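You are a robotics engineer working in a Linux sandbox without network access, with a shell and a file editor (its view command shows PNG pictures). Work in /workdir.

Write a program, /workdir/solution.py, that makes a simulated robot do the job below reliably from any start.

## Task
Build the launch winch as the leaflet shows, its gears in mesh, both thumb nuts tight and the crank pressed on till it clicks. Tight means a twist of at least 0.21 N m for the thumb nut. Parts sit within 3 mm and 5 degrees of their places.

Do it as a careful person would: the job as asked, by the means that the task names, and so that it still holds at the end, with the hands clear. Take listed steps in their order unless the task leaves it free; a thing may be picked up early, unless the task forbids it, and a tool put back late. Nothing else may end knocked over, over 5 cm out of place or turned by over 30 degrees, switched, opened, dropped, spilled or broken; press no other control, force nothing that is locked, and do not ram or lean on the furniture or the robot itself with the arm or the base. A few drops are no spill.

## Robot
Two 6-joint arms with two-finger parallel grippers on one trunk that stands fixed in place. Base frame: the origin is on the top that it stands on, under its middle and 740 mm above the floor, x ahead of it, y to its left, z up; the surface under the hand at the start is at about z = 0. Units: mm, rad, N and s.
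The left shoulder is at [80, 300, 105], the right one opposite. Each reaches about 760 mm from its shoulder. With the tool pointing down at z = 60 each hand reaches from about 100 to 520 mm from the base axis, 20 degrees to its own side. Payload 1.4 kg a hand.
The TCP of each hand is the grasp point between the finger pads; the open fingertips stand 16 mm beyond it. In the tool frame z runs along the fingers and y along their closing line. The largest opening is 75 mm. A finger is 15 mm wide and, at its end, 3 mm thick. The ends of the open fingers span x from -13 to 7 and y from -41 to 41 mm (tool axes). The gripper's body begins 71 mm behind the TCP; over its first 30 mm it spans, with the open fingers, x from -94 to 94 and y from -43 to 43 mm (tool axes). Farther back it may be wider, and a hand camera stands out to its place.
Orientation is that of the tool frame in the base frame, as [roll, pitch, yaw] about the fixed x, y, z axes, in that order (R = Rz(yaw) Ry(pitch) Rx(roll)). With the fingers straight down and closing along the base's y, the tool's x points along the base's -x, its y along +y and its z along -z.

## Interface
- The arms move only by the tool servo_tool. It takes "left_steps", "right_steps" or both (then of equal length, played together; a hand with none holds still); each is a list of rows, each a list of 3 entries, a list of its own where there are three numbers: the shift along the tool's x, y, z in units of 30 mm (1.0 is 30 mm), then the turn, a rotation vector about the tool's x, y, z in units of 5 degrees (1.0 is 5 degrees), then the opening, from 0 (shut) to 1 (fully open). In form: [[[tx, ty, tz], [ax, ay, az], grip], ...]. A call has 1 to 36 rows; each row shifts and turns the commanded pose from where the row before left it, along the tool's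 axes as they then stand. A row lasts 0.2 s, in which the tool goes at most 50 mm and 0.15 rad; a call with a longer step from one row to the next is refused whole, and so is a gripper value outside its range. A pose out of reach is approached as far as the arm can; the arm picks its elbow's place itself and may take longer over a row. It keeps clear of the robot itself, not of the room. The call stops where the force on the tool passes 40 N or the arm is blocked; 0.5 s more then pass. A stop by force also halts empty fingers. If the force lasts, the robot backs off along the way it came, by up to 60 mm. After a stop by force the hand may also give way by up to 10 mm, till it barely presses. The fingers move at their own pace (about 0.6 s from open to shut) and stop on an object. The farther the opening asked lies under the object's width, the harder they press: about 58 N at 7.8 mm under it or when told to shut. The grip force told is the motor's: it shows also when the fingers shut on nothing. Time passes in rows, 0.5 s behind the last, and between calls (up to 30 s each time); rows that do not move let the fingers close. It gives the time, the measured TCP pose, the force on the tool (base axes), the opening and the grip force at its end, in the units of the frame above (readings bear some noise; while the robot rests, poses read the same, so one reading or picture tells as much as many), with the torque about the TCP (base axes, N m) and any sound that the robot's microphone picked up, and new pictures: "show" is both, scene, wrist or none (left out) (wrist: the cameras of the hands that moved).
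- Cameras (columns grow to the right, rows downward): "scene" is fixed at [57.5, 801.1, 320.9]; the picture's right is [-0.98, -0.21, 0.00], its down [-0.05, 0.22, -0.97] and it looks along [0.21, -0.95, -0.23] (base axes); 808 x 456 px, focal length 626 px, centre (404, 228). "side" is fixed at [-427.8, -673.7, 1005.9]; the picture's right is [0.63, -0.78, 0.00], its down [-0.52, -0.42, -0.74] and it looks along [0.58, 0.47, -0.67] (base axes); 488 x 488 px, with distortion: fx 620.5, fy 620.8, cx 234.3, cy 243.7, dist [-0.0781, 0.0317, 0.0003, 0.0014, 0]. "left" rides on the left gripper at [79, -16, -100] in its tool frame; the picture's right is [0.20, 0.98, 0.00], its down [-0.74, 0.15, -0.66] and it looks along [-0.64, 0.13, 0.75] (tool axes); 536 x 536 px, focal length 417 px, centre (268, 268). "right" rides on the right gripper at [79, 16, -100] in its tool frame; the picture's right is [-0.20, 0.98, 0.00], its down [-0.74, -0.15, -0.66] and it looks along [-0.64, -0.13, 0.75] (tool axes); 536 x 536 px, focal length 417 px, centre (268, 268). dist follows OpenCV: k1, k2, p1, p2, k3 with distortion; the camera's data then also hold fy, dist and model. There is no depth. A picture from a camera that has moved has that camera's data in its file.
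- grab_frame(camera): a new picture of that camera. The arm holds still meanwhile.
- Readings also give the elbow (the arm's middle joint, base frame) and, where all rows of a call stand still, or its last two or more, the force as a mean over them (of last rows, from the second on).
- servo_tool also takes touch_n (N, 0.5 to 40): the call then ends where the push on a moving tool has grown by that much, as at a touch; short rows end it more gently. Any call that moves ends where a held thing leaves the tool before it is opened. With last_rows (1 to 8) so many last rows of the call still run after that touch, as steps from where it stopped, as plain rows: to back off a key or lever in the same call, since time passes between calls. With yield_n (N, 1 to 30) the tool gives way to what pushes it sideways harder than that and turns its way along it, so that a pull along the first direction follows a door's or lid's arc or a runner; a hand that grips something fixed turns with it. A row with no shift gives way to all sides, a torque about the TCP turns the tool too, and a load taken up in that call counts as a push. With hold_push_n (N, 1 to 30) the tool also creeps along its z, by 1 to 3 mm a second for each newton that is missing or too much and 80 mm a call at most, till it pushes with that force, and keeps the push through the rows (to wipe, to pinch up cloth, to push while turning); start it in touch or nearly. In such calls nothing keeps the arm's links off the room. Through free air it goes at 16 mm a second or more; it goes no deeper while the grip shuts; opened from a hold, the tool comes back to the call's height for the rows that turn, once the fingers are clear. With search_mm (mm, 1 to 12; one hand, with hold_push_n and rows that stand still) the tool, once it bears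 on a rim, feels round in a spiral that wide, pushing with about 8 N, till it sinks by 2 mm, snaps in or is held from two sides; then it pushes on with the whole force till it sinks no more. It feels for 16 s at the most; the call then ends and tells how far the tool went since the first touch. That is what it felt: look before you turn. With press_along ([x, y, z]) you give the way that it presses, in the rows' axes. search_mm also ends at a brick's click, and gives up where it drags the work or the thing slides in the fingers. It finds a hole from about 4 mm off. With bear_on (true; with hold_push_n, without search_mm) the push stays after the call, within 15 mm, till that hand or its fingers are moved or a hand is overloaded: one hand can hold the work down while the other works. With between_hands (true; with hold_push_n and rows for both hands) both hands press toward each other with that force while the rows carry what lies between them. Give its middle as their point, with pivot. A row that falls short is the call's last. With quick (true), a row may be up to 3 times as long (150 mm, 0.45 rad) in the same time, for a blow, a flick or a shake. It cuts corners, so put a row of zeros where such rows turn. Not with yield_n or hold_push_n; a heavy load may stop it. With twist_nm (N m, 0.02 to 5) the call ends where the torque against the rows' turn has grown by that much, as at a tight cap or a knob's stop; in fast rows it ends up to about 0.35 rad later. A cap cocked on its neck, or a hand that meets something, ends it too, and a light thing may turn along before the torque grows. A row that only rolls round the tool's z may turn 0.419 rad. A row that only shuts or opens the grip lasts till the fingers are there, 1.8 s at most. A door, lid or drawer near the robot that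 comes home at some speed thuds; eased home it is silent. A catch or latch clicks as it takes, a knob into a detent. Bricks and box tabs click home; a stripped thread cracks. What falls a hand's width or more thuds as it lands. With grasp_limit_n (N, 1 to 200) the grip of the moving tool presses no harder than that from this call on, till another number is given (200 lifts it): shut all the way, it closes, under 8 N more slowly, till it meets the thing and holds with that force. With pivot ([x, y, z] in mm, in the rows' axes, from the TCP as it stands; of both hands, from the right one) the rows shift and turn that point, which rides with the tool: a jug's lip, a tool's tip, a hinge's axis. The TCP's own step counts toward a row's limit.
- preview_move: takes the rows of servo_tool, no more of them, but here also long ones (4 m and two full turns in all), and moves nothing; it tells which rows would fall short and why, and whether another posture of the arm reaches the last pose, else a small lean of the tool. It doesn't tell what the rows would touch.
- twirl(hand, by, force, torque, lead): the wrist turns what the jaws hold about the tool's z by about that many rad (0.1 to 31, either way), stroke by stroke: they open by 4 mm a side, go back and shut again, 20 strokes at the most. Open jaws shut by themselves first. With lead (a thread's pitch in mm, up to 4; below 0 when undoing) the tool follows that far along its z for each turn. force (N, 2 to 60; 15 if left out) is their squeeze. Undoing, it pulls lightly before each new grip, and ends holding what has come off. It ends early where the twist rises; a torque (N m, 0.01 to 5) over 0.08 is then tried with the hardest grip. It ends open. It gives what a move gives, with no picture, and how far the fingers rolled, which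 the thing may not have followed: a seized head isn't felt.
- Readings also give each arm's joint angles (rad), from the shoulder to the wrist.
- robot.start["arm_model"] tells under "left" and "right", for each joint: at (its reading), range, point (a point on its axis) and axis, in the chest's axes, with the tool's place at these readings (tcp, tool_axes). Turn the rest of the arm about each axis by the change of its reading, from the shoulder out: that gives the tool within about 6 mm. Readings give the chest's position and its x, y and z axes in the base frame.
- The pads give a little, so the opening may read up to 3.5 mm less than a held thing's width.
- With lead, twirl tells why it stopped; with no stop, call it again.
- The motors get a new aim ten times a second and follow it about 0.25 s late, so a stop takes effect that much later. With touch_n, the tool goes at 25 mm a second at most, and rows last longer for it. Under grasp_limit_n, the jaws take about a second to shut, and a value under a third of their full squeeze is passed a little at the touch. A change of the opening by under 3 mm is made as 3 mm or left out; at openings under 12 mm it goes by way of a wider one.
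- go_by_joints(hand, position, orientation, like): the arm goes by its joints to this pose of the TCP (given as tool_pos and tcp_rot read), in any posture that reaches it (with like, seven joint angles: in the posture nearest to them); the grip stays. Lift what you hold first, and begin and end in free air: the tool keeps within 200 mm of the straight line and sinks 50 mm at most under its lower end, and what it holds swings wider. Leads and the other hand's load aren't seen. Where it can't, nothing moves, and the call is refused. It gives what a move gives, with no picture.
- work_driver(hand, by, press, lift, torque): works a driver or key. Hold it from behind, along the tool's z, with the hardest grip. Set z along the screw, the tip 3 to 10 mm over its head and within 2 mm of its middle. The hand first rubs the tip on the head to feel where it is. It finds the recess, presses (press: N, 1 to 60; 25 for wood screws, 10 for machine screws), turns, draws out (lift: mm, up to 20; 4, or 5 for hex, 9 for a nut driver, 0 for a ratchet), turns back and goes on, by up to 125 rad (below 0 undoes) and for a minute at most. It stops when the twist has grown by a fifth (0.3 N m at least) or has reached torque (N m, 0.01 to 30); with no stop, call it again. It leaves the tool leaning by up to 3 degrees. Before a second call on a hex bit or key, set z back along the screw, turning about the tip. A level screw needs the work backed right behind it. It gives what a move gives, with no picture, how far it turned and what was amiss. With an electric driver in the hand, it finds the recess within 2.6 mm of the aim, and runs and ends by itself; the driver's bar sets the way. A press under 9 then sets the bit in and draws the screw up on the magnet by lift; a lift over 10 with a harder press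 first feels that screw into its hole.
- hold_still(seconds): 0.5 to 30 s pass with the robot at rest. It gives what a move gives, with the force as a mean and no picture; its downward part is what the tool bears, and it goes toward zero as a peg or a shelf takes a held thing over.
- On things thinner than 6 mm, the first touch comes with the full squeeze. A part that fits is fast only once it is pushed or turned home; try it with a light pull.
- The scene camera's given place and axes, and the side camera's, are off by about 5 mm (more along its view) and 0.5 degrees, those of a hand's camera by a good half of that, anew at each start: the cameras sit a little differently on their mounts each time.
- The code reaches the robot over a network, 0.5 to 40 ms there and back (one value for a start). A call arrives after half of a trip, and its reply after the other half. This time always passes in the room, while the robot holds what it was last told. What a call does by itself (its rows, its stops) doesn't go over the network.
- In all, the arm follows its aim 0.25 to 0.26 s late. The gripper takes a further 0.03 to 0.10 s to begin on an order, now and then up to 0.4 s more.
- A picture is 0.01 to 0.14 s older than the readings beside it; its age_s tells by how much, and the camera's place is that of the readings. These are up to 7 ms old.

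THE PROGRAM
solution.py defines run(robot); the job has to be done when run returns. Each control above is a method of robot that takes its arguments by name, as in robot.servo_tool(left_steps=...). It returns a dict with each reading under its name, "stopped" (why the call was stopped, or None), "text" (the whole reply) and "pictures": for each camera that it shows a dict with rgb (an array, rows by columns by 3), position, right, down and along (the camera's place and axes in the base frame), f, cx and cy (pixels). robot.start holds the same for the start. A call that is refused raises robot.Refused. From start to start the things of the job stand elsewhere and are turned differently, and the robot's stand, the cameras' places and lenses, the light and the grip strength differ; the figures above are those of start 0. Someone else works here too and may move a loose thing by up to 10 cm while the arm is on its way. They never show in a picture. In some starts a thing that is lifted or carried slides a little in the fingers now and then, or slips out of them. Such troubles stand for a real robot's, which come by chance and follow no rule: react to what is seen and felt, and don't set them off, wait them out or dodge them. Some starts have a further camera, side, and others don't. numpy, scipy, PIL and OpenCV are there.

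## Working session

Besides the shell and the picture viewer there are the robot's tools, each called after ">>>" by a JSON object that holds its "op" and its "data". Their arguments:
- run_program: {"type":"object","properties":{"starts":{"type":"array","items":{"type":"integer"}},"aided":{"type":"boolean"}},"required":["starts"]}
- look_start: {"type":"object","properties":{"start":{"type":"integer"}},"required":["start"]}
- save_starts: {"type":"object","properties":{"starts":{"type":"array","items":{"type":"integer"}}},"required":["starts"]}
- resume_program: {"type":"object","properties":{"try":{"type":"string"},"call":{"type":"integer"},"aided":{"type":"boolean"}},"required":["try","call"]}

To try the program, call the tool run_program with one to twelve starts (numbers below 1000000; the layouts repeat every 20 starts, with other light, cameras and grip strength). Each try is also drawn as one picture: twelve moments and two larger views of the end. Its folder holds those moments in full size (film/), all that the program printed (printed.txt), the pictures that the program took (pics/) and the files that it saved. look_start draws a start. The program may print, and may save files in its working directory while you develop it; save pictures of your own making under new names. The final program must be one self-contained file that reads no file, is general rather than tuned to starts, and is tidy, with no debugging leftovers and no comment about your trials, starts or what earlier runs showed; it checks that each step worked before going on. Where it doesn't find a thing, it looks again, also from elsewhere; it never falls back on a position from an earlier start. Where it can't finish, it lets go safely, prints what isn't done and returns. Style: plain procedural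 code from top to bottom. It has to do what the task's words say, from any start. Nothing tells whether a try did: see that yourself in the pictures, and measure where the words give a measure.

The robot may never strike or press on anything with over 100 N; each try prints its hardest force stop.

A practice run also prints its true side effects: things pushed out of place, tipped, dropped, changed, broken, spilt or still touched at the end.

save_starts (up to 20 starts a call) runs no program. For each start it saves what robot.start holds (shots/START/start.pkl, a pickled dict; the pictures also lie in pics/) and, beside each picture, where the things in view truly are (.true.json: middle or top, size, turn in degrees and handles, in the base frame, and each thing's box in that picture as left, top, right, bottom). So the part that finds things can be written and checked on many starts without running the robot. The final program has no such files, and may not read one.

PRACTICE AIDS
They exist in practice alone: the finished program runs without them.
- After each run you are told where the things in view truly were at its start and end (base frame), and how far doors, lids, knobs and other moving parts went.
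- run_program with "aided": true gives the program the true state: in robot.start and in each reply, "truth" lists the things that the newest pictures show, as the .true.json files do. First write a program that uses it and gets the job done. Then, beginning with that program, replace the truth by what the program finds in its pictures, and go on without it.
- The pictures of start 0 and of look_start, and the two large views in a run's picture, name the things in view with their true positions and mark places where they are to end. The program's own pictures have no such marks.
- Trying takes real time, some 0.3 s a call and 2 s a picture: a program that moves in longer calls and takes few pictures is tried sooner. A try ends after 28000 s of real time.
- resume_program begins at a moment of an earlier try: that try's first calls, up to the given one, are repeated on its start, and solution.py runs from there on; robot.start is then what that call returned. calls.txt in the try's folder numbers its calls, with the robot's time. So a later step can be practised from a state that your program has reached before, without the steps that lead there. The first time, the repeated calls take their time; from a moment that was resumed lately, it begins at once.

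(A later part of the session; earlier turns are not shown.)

View /workdir/v/a.png

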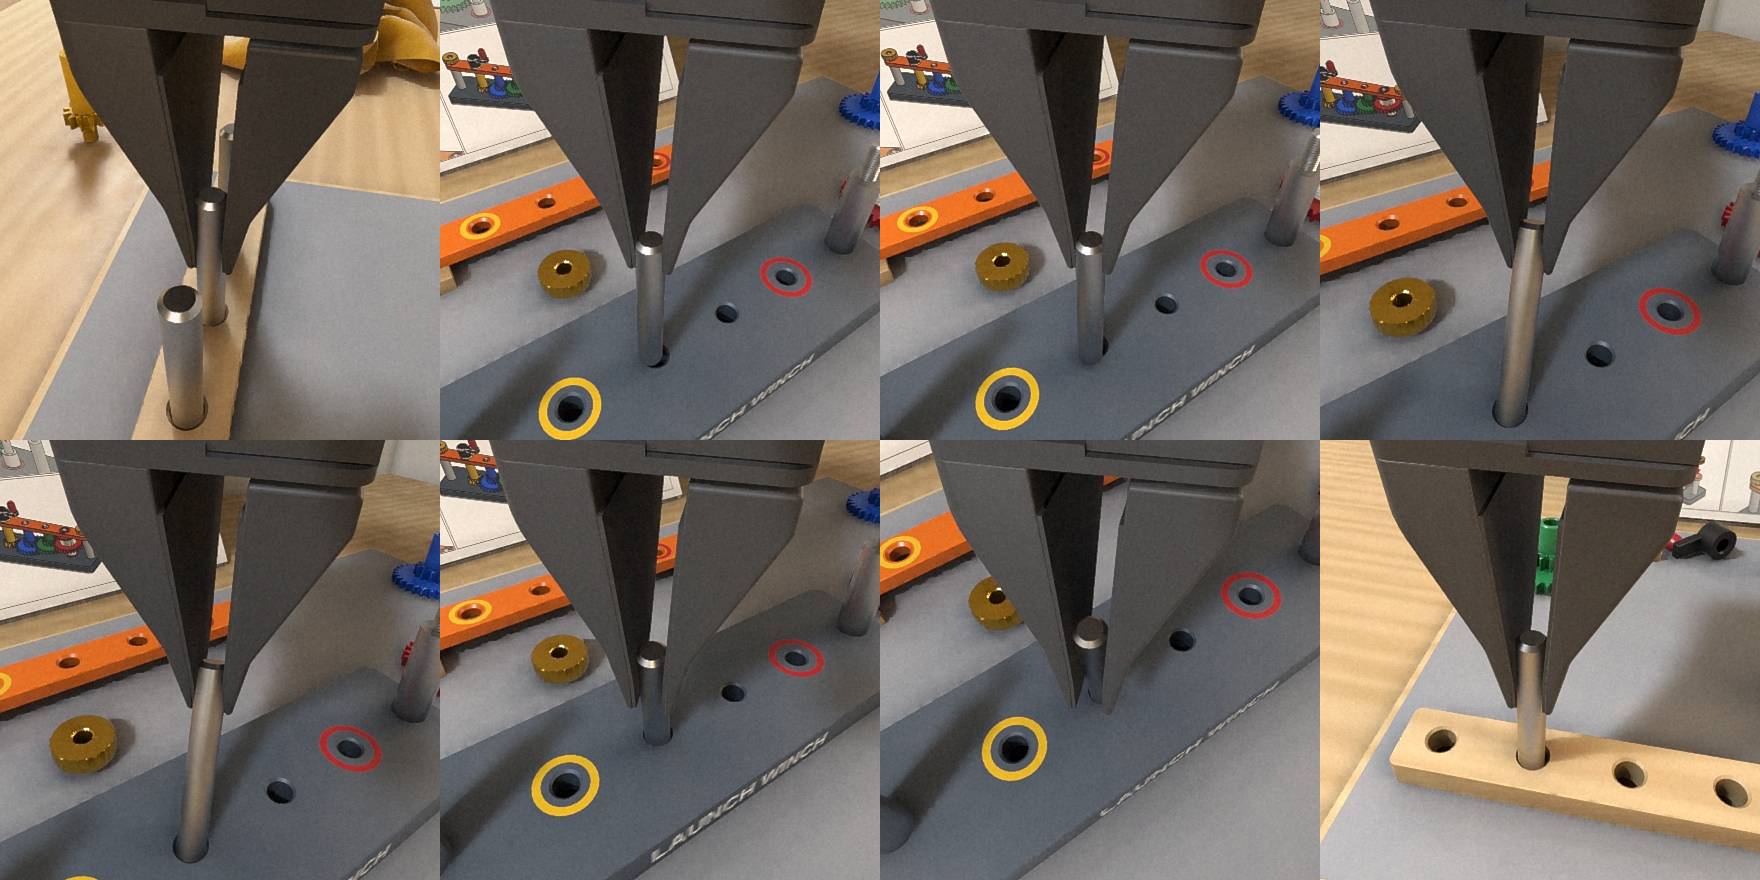

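```bash
cd /workdir; ls -la . src; wc -l src/*.py; cat build.sh
```

```text
.:
total 248
drwxr-xr-x  9 agent agent  4096 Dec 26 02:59 .
drwxr-xr-x 22 root  root   4096 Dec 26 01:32 ..
drwxr-xr-x  2 agent agent  4096 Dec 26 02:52 __pycache__
-rwxr-xr-x  1 agent agent   399 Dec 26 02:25 build.sh
-rw-r--r--  1 agent agent  5695 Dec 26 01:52 cal.py
-rw-r--r--  1 agent agent  2626 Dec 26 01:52 cal2.py
-rw-r--r--  1 agent agent  1663 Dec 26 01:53 cal3.py
-rw-r--r--  1 agent agent  1245 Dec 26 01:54 cal4.py
-rw-r--r--  1 agent agent  3573 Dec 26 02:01 cal5.py
-rw-r--r--  1 agent agent  3585 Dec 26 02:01 cal6.py
-rw-r--r--  1 agent agent  3177 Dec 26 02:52 dbg.py
-rw-r--r--  1 agent agent  1377 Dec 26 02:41 dev.py
-rw-r--r--  1 agent agent  2786 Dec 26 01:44 exp1.py
-rw-r--r--  1 agent agent  3092 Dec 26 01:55 exp2.py
-rw-r--r--  1 agent agent  2553 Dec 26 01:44 kin.py
-rw-r--r--  1 agent agent  1412 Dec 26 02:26 mock.py
-rw-r--r--  1 agent agent   713 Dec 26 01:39 mont.py
drwxr-xr-x  2 agent agent  4096 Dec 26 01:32 pics
drwxr-xr-x 16 agent agent  4096 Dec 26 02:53 runs
drwxr-xr-x 22 agent agent  4096 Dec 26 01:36 shots
-rw-r--r--  1 agent agent 79872 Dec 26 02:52 solution.py
drwxr-xr-x  2 agent agent  4096 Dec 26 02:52 src
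drwxr-xr-x  3 agent agent  4096 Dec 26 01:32 start0
-rw-r--r--  1 agent agent  1529 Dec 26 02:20 t1.py
-rw-r--r--  1 agent agent   516 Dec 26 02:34 t10.py
-rw-r--r--  1 agent agent  1618 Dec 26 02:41 t11.py
-rw-r--r--  1 agent agent  2405 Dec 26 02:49 t12.py
-rw-r--r--  1 agent agent   840 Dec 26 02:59 t13.py
-rw-r--r--  1 agent agent  1074 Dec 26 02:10 t2.py
-rw-r--r--  1 agent agent  1778 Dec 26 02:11 t3.py
-rw-r--r--  1 agent agent  3511 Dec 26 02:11 t4.py
-rw-r--r--  1 agent agent   357 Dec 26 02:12 t5.py
-rw-r--r--  1 agent agent  6733 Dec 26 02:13 t6.py
-rw-r--r--  1 agent agent  1520 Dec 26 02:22 t7.py
-rw-r--r--  1 agent agent   806 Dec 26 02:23 t8.py
-rw-r--r--  1 agent agent  2379 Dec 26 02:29 t9.py
-rw-r--r--  1 agent agent  3194 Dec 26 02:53 trace.txt
drwxr-xr-x  2 agent agent  4096 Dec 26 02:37 v
-rw-r--r--  1 agent agent  1345 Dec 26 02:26 x1.py
-rw-r--r--  1 agent agent  1759 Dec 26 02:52 x2.py

src:
total 104
drwxr-xr-x 2 agent agent  4096 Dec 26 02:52 .
drwxr-xr-x 9 agent agent  4096 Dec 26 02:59 ..
-rw-r--r-- 1 agent agent  2324 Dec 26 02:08 a_base.py
-rw-r--r-- 1 agent agent  8592 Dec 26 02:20 b_shapes.py
-rw-r--r-- 1 agent agent  5568 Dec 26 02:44 c_arm.py
-rw-r--r-- 1 agent agent 12304 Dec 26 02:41 d_vision.py
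-rw-r--r-- 1 agent agent 10268 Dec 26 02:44 e_room.py
-rw-r--r-- 1 agent agent  2688 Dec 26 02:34 f_find.py
-rw-r--r-- 1 agent agent 15823 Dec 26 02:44 g_parts.py
-rw-r--r-- 1 agent agent  3885 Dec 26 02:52 h_search.py
-rw-r--r-- 1 agent agent  8679 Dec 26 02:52 i_plan.py
-rw-r--r-- 1 agent agent  4787 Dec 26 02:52 j_hands.py
   99 src/a_base.py
  166 src/b_shapes.py
  118 src/c_arm.py
  250 src/d_vision.py
  237 src/e_room.py
   45 src/f_find.py
  308 src/g_parts.py
   82 src/h_search.py
  163 src/i_plan.py
  118 src/j_hands.py
 1586 total
#!/bin/bash
# build.sh            -> final program ; build.sh x.py -> dev build
cd /workdir
python3 - "$@" <<'P'
import glob,sys
parts=[open(f).read().strip('\n') for f in sorted(glob.glob('src/[a-y]*.py'))]
if len(sys.argv)>1: parts+=[open(f).read() for f in ['dbg.py']+sys.argv[1:]]
open('solution.py','w').write('\n\n\n'.join(parts)+'\n')
P
python3 -m py_compile solution.py && wc -l solution.py
```

```bash
cd /workdir; cat src/a_base.py src/b_shapes.py src/c_arm.py
```

```text
"""Builds the launch winch with two soft arms, guided by the hand cameras.

The arms' readings are some degrees off, so every picture of the board also
corrects a model of the arm. Parts are found by colour and outline, measured
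again in the fingers, and fitted with a light push. Units: mm, rad, N.
"""
from types import SimpleNamespace

import cv2
import numpy as np
from scipy.spatial.transform import Rotation

HANDS = ('right', 'left')
SIDE = {'right': -1.0, 'left': 1.0}
X, Y, Z = np.eye(3)
DOWN = np.diag([-1.0, 1.0, -1.0, 1.0])
DEG = np.pi / 180

world = SimpleNamespace()


class Trouble(Exception):
    """A step did not work."""


# ---------------------------------------------------------------- poses

def pose(position=(0, 0, 0), turn=(0, 0, 0)):
    """A 4 x 4 pose from a position and a rotation vector."""
    T = np.eye(4)
    T[:3, :3] = cv2.Rodrigues(np.array(turn, float))[0]
    T[:3, 3] = position
    return T


def spin(axis, angle):
    return pose(turn=np.asarray(axis) * angle)


def inverse(T):
    return np.linalg.inv(T)


def carry(T, points):
    return np.asarray(points, float) @ T[:3, :3].T + T[:3, 3]


def turn_of(T):
    return Rotation.from_matrix(T[:3, :3]).as_rotvec()


def offset(A, B):
    """The shift and turn that lead from pose A to pose B, in A's axes."""
    D = inverse(A) @ B
    return np.r_[D[:3, 3], turn_of(D)]


def nudged(T, step):
    return T @ pose(step[:3], step[3:])


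def shifted(T, shift):
    return pose(shift) @ T


def turned_about(T, point, turn):
    return pose(point, turn) @ pose(-np.asarray(point)) @ T


def between(A, B, share):
    return nudged(A, offset(A, B) * share)


def unit(v):
    return v / (np.linalg.norm(v, axis=-1, keepdims=True) + 1e-12)


def angle_between(a, b):
    return np.arccos(np.clip(unit(a) @ unit(b), -1, 1))


def aligned(T, axis):
    """T turned about its origin, the shortest way, till its z is that axis."""
    return turned_about(T, T[:3, 3], unit(np.cross(T[:3, 2], axis)) * angle_between(T[:3, 2], axis))


def wrapped(angle, period=2 * np.pi):
    return (angle + period / 2) % period - period / 2


def heading(v):
    return np.arctan2(v[1], v[0])


def tool_turn(yaw, lean):
    """Fingers down, the camera looking toward yaw, the tips leaning ahead."""
    return spin(Z, yaw) @ spin(Y, -lean) @ DOWN


# ---------------------------------------------------------------- the kit

def prism(radius, low, high, at=(0, 0), half=(0, 0), teeth=0, rims='tb', step=2.0):
    """An upright cylinder, gear or rounded slab; rims tells which of its edges show."""
    return SimpleNamespace(radius=radius, low=low, high=high, at=np.array(at, float),
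                           half=np.array(half, float), teeth=teeth, rims=rims, step=step)


def ring(radius, height, at=(0, 0), half=(0, 0), step=2.0):
    """A line on a surface, such as a hole's rim."""
    return prism(radius, height, height, at, half, rims='t', step=step)


BOARD_TOP, PLATE_TOP, POST_TOP, STUD_TOP = 8.6, 26.6, 72.6, 92.6
BOARD_MIDDLE, BOARD_HALF = np.array([35.0, 0.0]), np.array([150.0, 320.0])
HOLES, HOLE_DEPTH = (57.0, 17.0, -23.0, -63.0), 15.0
POSTS = (105.0, -105.0)
RACK, RACK_TOP = [(-60.0, y) for y in (178.0, 214.0, 250.0, 286.0)], 21.5
BRIDGE_REST = (123.0, 0.0, 18.6)
PEG = (130.0, 200.0)
KNOB = 23.5
TOOTH_DEPTH, TOOTH_TIP, TOOTH_ROOT = 4.05, 0.093, 0.334
FIRST_TOOTH = {12: 0.0, 28: np.pi / 28}
WHEEL, SMALL_WHEEL = prism(30, 0.8, 7.6, teeth=28), prism(14.1, 7.6, 17.2, teeth=12, rims='t')

SHAPES = {
    'mat': [prism(1, 0, BOARD_TOP - 0.3, BOARD_MIDDLE, BOARD_HALF - 1, rims=''),
            ring(0.1, BOARD_TOP, BOARD_MIDDLE, BOARD_HALF - 4.1, step=8)],
    'frame': [prism(8.3, BOARD_TOP, PLATE_TOP - 0.3, half=(27.7, 111.7), rims='t', step=5),
              *[ring(radius, PLATE_TOP + 0.3, (0, HOLES[0])) for radius in (8.7, 12.2)],
              *[ring(radius, PLATE_TOP + 0.3, (0, HOLES[3])) for radius in (10.0, 12.9)],
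              *[ring(4.8, PLATE_TOP - 0.7, (0, y), step=3) for y in HOLES],
              *[prism(8, PLATE_TOP, POST_TOP, (0, y), rims='t', step=3) for y in POSTS],
              *[prism(3.9, POST_TOP, STUD_TOP - 1, (0, y), rims='') for y in POSTS],
              prism(3, BOARD_TOP, RACK_TOP - 0.2, (-60, 232), (11, 67), rims='t', step=5),
              *[ring(5.7, RACK_TOP - 0.3, at, step=3) for at in RACK],
              *[prism(0.5, BOARD_TOP, BRIDGE_REST[2], (123, y), (19.5, 4.5), rims='') for y in (85, -85)],
              prism(4.4, BOARD_TOP, 17, PEG, rims='t')],
    'axle': [prism(5, 1.7, 68.3), ring(3.5, 70), ring(3.5, 0)],
    'pinion': [prism(5, 1.7, 15, rims='b'), ring(3.5, 0), prism(14.1, 15.2, 22.6, teeth=12),
               prism(7.9, 22.6, 59.2, rims='t'), prism(5, 59.2, 82.5, rims='t'), ring(3.5, 84)],
    'short spacer': [prism(9, 0.4, 8.6), ring(5.4, 8.8), ring(5.4, 0.2)],
    'tall spacer': [prism(9, 0.4, 17.6), ring(5.4, 17.8), ring(5.4, 0.2)],
    'blue gear': [WHEEL, SMALL_WHEEL, prism(8, 17.2, 44.5, rims='t'), ring(5.05, 44.6)],
    'green gear': [WHEEL, SMALL_WHEEL, prism(8, 17.2, 35.5, rims='t'), ring(5.05, 35.6)],
    'drum': [WHEEL, prism(15.1, 7.6, 24.7, rims='b'), prism(19.1, 24.7, 26.5), ring(5.05, 26.7)],
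    'bridge': [prism(13, 0.5, 7.5, half=(0, 105), step=4),
               *[ring(5.0, 7.6, (0, y)) for y in HOLES], *[ring(4.0, 7.6, (0, y)) for y in POSTS],
               ring(9.6, 8, (0, HOLES[0])), ring(9.6, 8, (0, HOLES[3]))],
    'nut': [prism(7.6, 0.3, 5.2, rims='b'), prism(13.5, 5.2, 13.6), ring(4, 13.7)],
    'crank': [prism(10.5, 0.3, 17.7), ring(5.3, 0.1), prism(0.5, 12.4, 17.6, (19.2, 0), (9.8, 5.1)),
              prism(6.4, 21.5, 35.5, (KNOB, 0), rims=''), prism(4.4, 17.6, 39, (KNOB, 0), rims='t', step=2.5)],
}


def tooth_radius(p, angle):
    """A gear's radius at this angle."""
    from_tooth = np.abs(wrapped((angle - FIRST_TOOTH[p.teeth]) * p.teeth)) / (2 * np.pi)
    return p.radius - TOOTH_DEPTH * np.clip((from_tooth - TOOTH_TIP) / (TOOTH_ROOT - TOOTH_TIP), 0, 1)


def side_distance(p, xy, toothed=False):
    """How far these points lie outside a prism's outline."""
    x, y = xy[..., 0] - p.at[0], xy[..., 1] - p.at[1]
    radius = tooth_radius(p, np.arctan2(y, x)) if toothed and p.teeth else p.radius
    dx, dy = np.abs(x) - p.half[0], np.abs(y) - p.half[1]
    return np.hypot(np.maximum(dx, 0), np.maximum(dy, 0)) + np.minimum(np.maximum(dx, dy), 0) - radius


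def solids(kind):
    return [p for p in SHAPES[kind] if p.high > p.low]


def distance_to(kind, T, points):
    """How far these points lie outside a thing."""
    local = carry(inverse(T), points)
    nearest = np.full(local.shape[:-1], np.inf)
    for p in solids(kind):
        side = side_distance(p, local)
        end = np.maximum(p.low - local[..., 2], local[..., 2] - p.high)
        outside = np.hypot(np.maximum(side, 0), np.maximum(end, 0))
        nearest = np.minimum(nearest, outside + np.minimum(np.maximum(side, end), 0))
    return nearest


def outline(p):
    """A prism's outline as a closed polygon, counter-clockwise."""
    if p.teeth:
        corners = np.arange(p.teeth)[:, None] + np.array([-TOOTH_ROOT, -TOOTH_TIP, TOOTH_TIP, TOOTH_ROOT])
        angle = FIRST_TOOTH[p.teeth] + corners.ravel() * 2 * np.pi / p.teeth
        return p.at + tooth_radius(p, angle)[:, None] * np.c_[np.cos(angle), np.sin(angle)]
    angle = (np.arange(64) + 0.5) * np.pi / 32
    way = np.c_[np.cos(angle), np.sin(angle)]
    return p.at + p.radius * way + np.sign(way) * p.half


def rim_samples(p):
    """Points along a prism's outline and the outline's direction there."""
    corners = outline(p)
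    sides = np.roll(corners, -1, 0) - corners
    if p.teeth:
        flank = np.tile([0, 0, 2, 2], p.teeth) + 4 * np.repeat(np.arange(p.teeth), 4)
        share = np.tile([0.3, 0.75, 0.25, 0.7], p.teeth)
        return corners[flank] + share[:, None] * sides[flank], unit(sides[flank])
    ends = np.cumsum(np.linalg.norm(sides, axis=1))
    count = max(10, int(ends[-1] / p.step))
    way = (np.arange(count) + 0.5) * ends[-1] / count
    index = np.searchsorted(ends, way)
    along = unit(sides[index])
    return corners[index] + sides[index] - along * (ends[index] - way)[:, None], along


def at_height(xy, height):
    return np.c_[xy, np.full(len(xy), float(height))]


def edges_of(kind, T, eye):
    """Points on a thing's rims and flanks as seen from the eye, with their directions, in its own axes."""
    eye = carry(inverse(T), eye)
    points, ways = [], []
    for p in SHAPES[kind]:
        xy, along = rim_samples(p)
        for rim, height in (('t', p.high), ('b', p.low)):
            if rim in p.rims:
                points.append(at_height(xy, height))
                ways.append(at_height(along, 0))
        reach = np.linalg.norm(eye[:2] - p.at)
        if p.high - p.low > 3 and not p.teeth and not p.half.any() and reach > 2 * p.radius:
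            heights = np.arange(p.low + 1, p.high - 0.9, p.step)
            for angle in heading(eye[:2] - p.at) + np.array([1, -1]) * np.arccos(p.radius / reach):
                spot = p.at + p.radius * np.array([np.cos(angle), np.sin(angle)])
                points.append(np.c_[np.tile(spot, (len(heights), 1)), heights])
                ways.append(np.tile(Z, (len(heights), 1)))
    return np.vstack(points), np.vstack(ways)


def hidden_by(kind, T, eye, points, margin):
    """Which points the thing hides from the eye, were it thicker by the margin."""
    back = inverse(T)
    start = carry(back, points)
    ray = carry(back, eye) - start
    rise = np.where(np.abs(ray[:, 2]) < 1e-6, 1e-6, ray[:, 2])
    clear = (0.8 + 3 * max(margin, 0)) / np.linalg.norm(ray, axis=1)
    hidden = np.zeros(len(start), bool)
    for p in solids(kind):
        a, b = (p.low + 0.1 - start[:, 2]) / rise, (p.high - 0.1 - start[:, 2]) / rise
        first, last = np.maximum(np.minimum(a, b), clear), np.minimum(np.maximum(a, b), 1)
        closest = ((p.at - start[:, :2]) * ray[:, :2]).sum(1) / ((ray[:, :2] ** 2).sum(1) + 1e-9)
        shares = np.c_[np.linspace(first, last, 5).T, np.clip(closest, first, last)]
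        depth = side_distance(p, start[:, None, :2] + shares[..., None] * ray[:, None, :2], True).min(1)
        hidden |= (first < last) & (depth < margin)
    return hidden


# A finger's corners in tool axes, y counted from its gripping face.
FINGER = {name: np.array(corner) for name, corner in dict(
    tip_near=(6.4, 0, 14.7), tip_far=(-5.0, 0.1, 15.0), tip_back=(6.0, 2.8, 14.8), knuckle=(5.9, 7.5, -12.0),
    back=(6.2, 22.3, -48.0), pad_far=(-17.6, 0.1, 1.1), flank_far=(-52.6, 2.5, -37.5), root_near=(7.0, 3.3, -66.0),
    root_back=(6.5, 26.0, -66.0), root_far=(-78.0, 4.0, -66.0), root_far_back=(-78.0, 22.0, -66.0)).items()}
RAIL, SLIDER = np.array([4.8, 0, -72.9]), np.array([11.2, 0, -66.7])


def finger_corners(names, side, opening):
    return (np.array([FINGER[name] for name in names]) + [0, opening / 2, 0]) * [1, side, 1]


# ---------------------------------------------------------------- the arms

JOINTS = [0, 1, 3, 4, 5, 6]
SAG = np.array([0, -0.5, 0.2, -1.5, -3.0, 0]) * DEG
ARM_DOUBT = np.r_[np.array([0.7, 1.0, 1.0, 2.0, 2.0, 2.5]) * DEG, np.array([0.01, 0.8, 0.8, 1.2, 1.5, 0.3]) * DEG,
                  [0.3, 0.3, 0.8], np.full(3, 0.2 * DEG), [1.5, 1.0, 1.0]]
JOINT_NOISE = np.array([0.06, 0.05, 0.05, 0.07, 0.1, 0.12]) * DEG
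ARM_STATES = len(ARM_DOUBT)


def read_tool(hand, reply=None):
    reply = reply or world.reply
    return pose(reply[hand + '_tool_pos'], Rotation.from_euler('xyz', reply[hand + '_tcp_rot']).as_rotvec())


def axes_pose(axes, position):
    return pose(position, Rotation.from_matrix(np.array(axes).T).as_rotvec())


def make_arm(start, hand):
    """The arm's chain, from the model that the robot gives."""
    model = start['arm_model'][hand]
    chest = axes_pose(start['chest axes'], start['chest position'])
    arm = SimpleNamespace(hand=hand, at=np.array(model['at'])[JOINTS], limits=np.array(model['range'])[JOINTS],
                          points=carry(chest, np.array(model['point'])[JOINTS]),
                          axes=unit(np.array(model['axis'])[JOINTS] @ chest[:3, :3].T),
                          tool=chest @ axes_pose(model['tool_axes'], model['tcp']), held=None, grip=1.0,
                          parked=False, grey=None, slip=np.eye(4))
    arm.screws = [np.vstack([np.c_[np.cross(np.eye(3), axis), np.cross(point, axis)], np.zeros(4)])
                  for point, axis in zip(arm.points, arm.axes)]
    base, shoulder, elbow, wrist, cross, roll = arm.points
    centre = cross + arm.axes[4] * ((roll - cross) @ arm.axes[4])
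    arm.centre = carry(inverse(arm.tool), centre)
    arm.shoulder = np.array([np.linalg.norm((shoulder - base)[:2]), shoulder[2]])
    arm.lengths = np.linalg.norm([elbow - shoulder, wrist - elbow, centre - wrist], axis=1)
    arm.signs = np.sign(np.sum(arm.axes * [Z, Y, Y, Y, X, Z], axis=1))
    arm.zero = arm.at - arm.signs * link_angles(arm, arm.tool[None])[0]
    picture = start['pictures'][hand]
    camera = axes_pose([picture['right'], picture['down'], picture['along']], picture['position'])
    arm.mount = inverse(read_tool(hand, start)) @ camera
    arm.states = slice(HANDS.index(hand) * ARM_STATES, (HANDS.index(hand) + 1) * ARM_STATES)
    return arm


def link_angles(arm, tools):
    """The angles between the links for these tool poses; nan where they are out of reach."""
    centre = tools[:, :3, :3] @ arm.centre + tools[:, :3, 3] - arm.points[0] * [1, 1, 0]
    swing = np.arctan2(centre[:, 1], centre[:, 0])
    R = Rotation.from_rotvec(-swing[:, None] * Z).as_matrix() @ tools[:, :3, :3] @ DOWN[:3, :3]
    pitch, tip = np.arctan2(R[:, 0, 2], R[:, 2, 2]), -np.arcsin(np.clip(R[:, 1, 2], -1, 1))
    roll = np.arctan2(R[:, 1, 0], R[:, 1, 1])
    upper, fore, hand = arm.lengths
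    out = np.hypot(centre[:, 0], centre[:, 1]) + hand * np.sin(pitch) - arm.shoulder[0]
    up = centre[:, 2] + hand * np.cos(pitch) - arm.shoulder[1]
    cosine = (out ** 2 + up ** 2 - upper ** 2 - fore ** 2) / (2 * upper * fore)
    bend = np.arccos(np.where(np.abs(cosine) < 1, cosine, np.nan))
    lift = np.arctan2(out, up) - np.arctan2(fore * np.sin(bend), upper + fore * np.cos(bend))
    return np.c_[swing, lift, bend, pitch - lift - bend, tip, roll]


def joints_for(arm, tools):
    return arm.zero + arm.signs * link_angles(arm, np.reshape(tools, (-1, 4, 4)))


def chain(arm, joints):
    """The tool's pose, and each joint's point and axis, for one or many sets of joint angles."""
    T, points, axes = np.eye(4), [], []
    for i, (point, axis) in enumerate(zip(arm.points, arm.axes)):
        angle = (joints[..., i] - arm.at[i])[..., None, None]
        T = T @ (np.eye(4) + np.sin(angle) * arm.screws[i] + (1 - np.cos(angle)) * arm.screws[i] @ arm.screws[i])
        points.append(T[..., :3, :3] @ point + T[..., :3, 3])
        axes.append(T[..., :3, :3] @ axis)
    return T @ arm.tool, np.stack(points, -2), np.stack(axes, -2)


def joint_errors(arm, joints, state):
    """By how much the joints truly differ from their readings: offsets, and sag under the hand's weight."""
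    T, points, axes = chain(arm, joints)
    levers = np.cross(axes, (T @ [-30, 0, -130, 1])[..., None, :3] - points)[..., 2] / 300
    return state[:6] + (SAG + state[6:12]) * levers


def true_tool(arm, joints, state=None):
    state = world.state[arm.states] if state is None else state
    return shifted(chain(arm, joints + joint_errors(arm, joints, state))[0], state[18:21])


def readings_for(arm, tools):
    """What the joints read when the tool truly has these poses; nan where they are out of reach."""
    state = world.state[arm.states]
    joints = joints_for(arm, shifted(tools, -state[18:21]))
    return joints - joint_errors(arm, joints - state[:6], state)


def leeway(arm, joints):
    """How far the nearest joint is from the end of its range."""
    return np.nan_to_num(np.minimum(joints - arm.limits[:, 0], arm.limits[:, 1] - joints), nan=-1).min(-1)


def joints_now(arm):
    return joints_for(arm, read_tool(arm.hand))[0]


def tool_now(arm):
    """The tool's true pose: the model's, and what the last picture showed it to be off by."""
    return arm.slip @ true_tool(arm, joints_now(arm))


def camera_mount(arm, state=None):
    state = world.state[arm.states] if state is None else state
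    return nudged(arm.mount, state[12:18])


def board_pose(state=None):
    x, y, z, yaw = (world.state if state is None else state)[-4:]
    return pose((x, y, z), Z * yaw)
```

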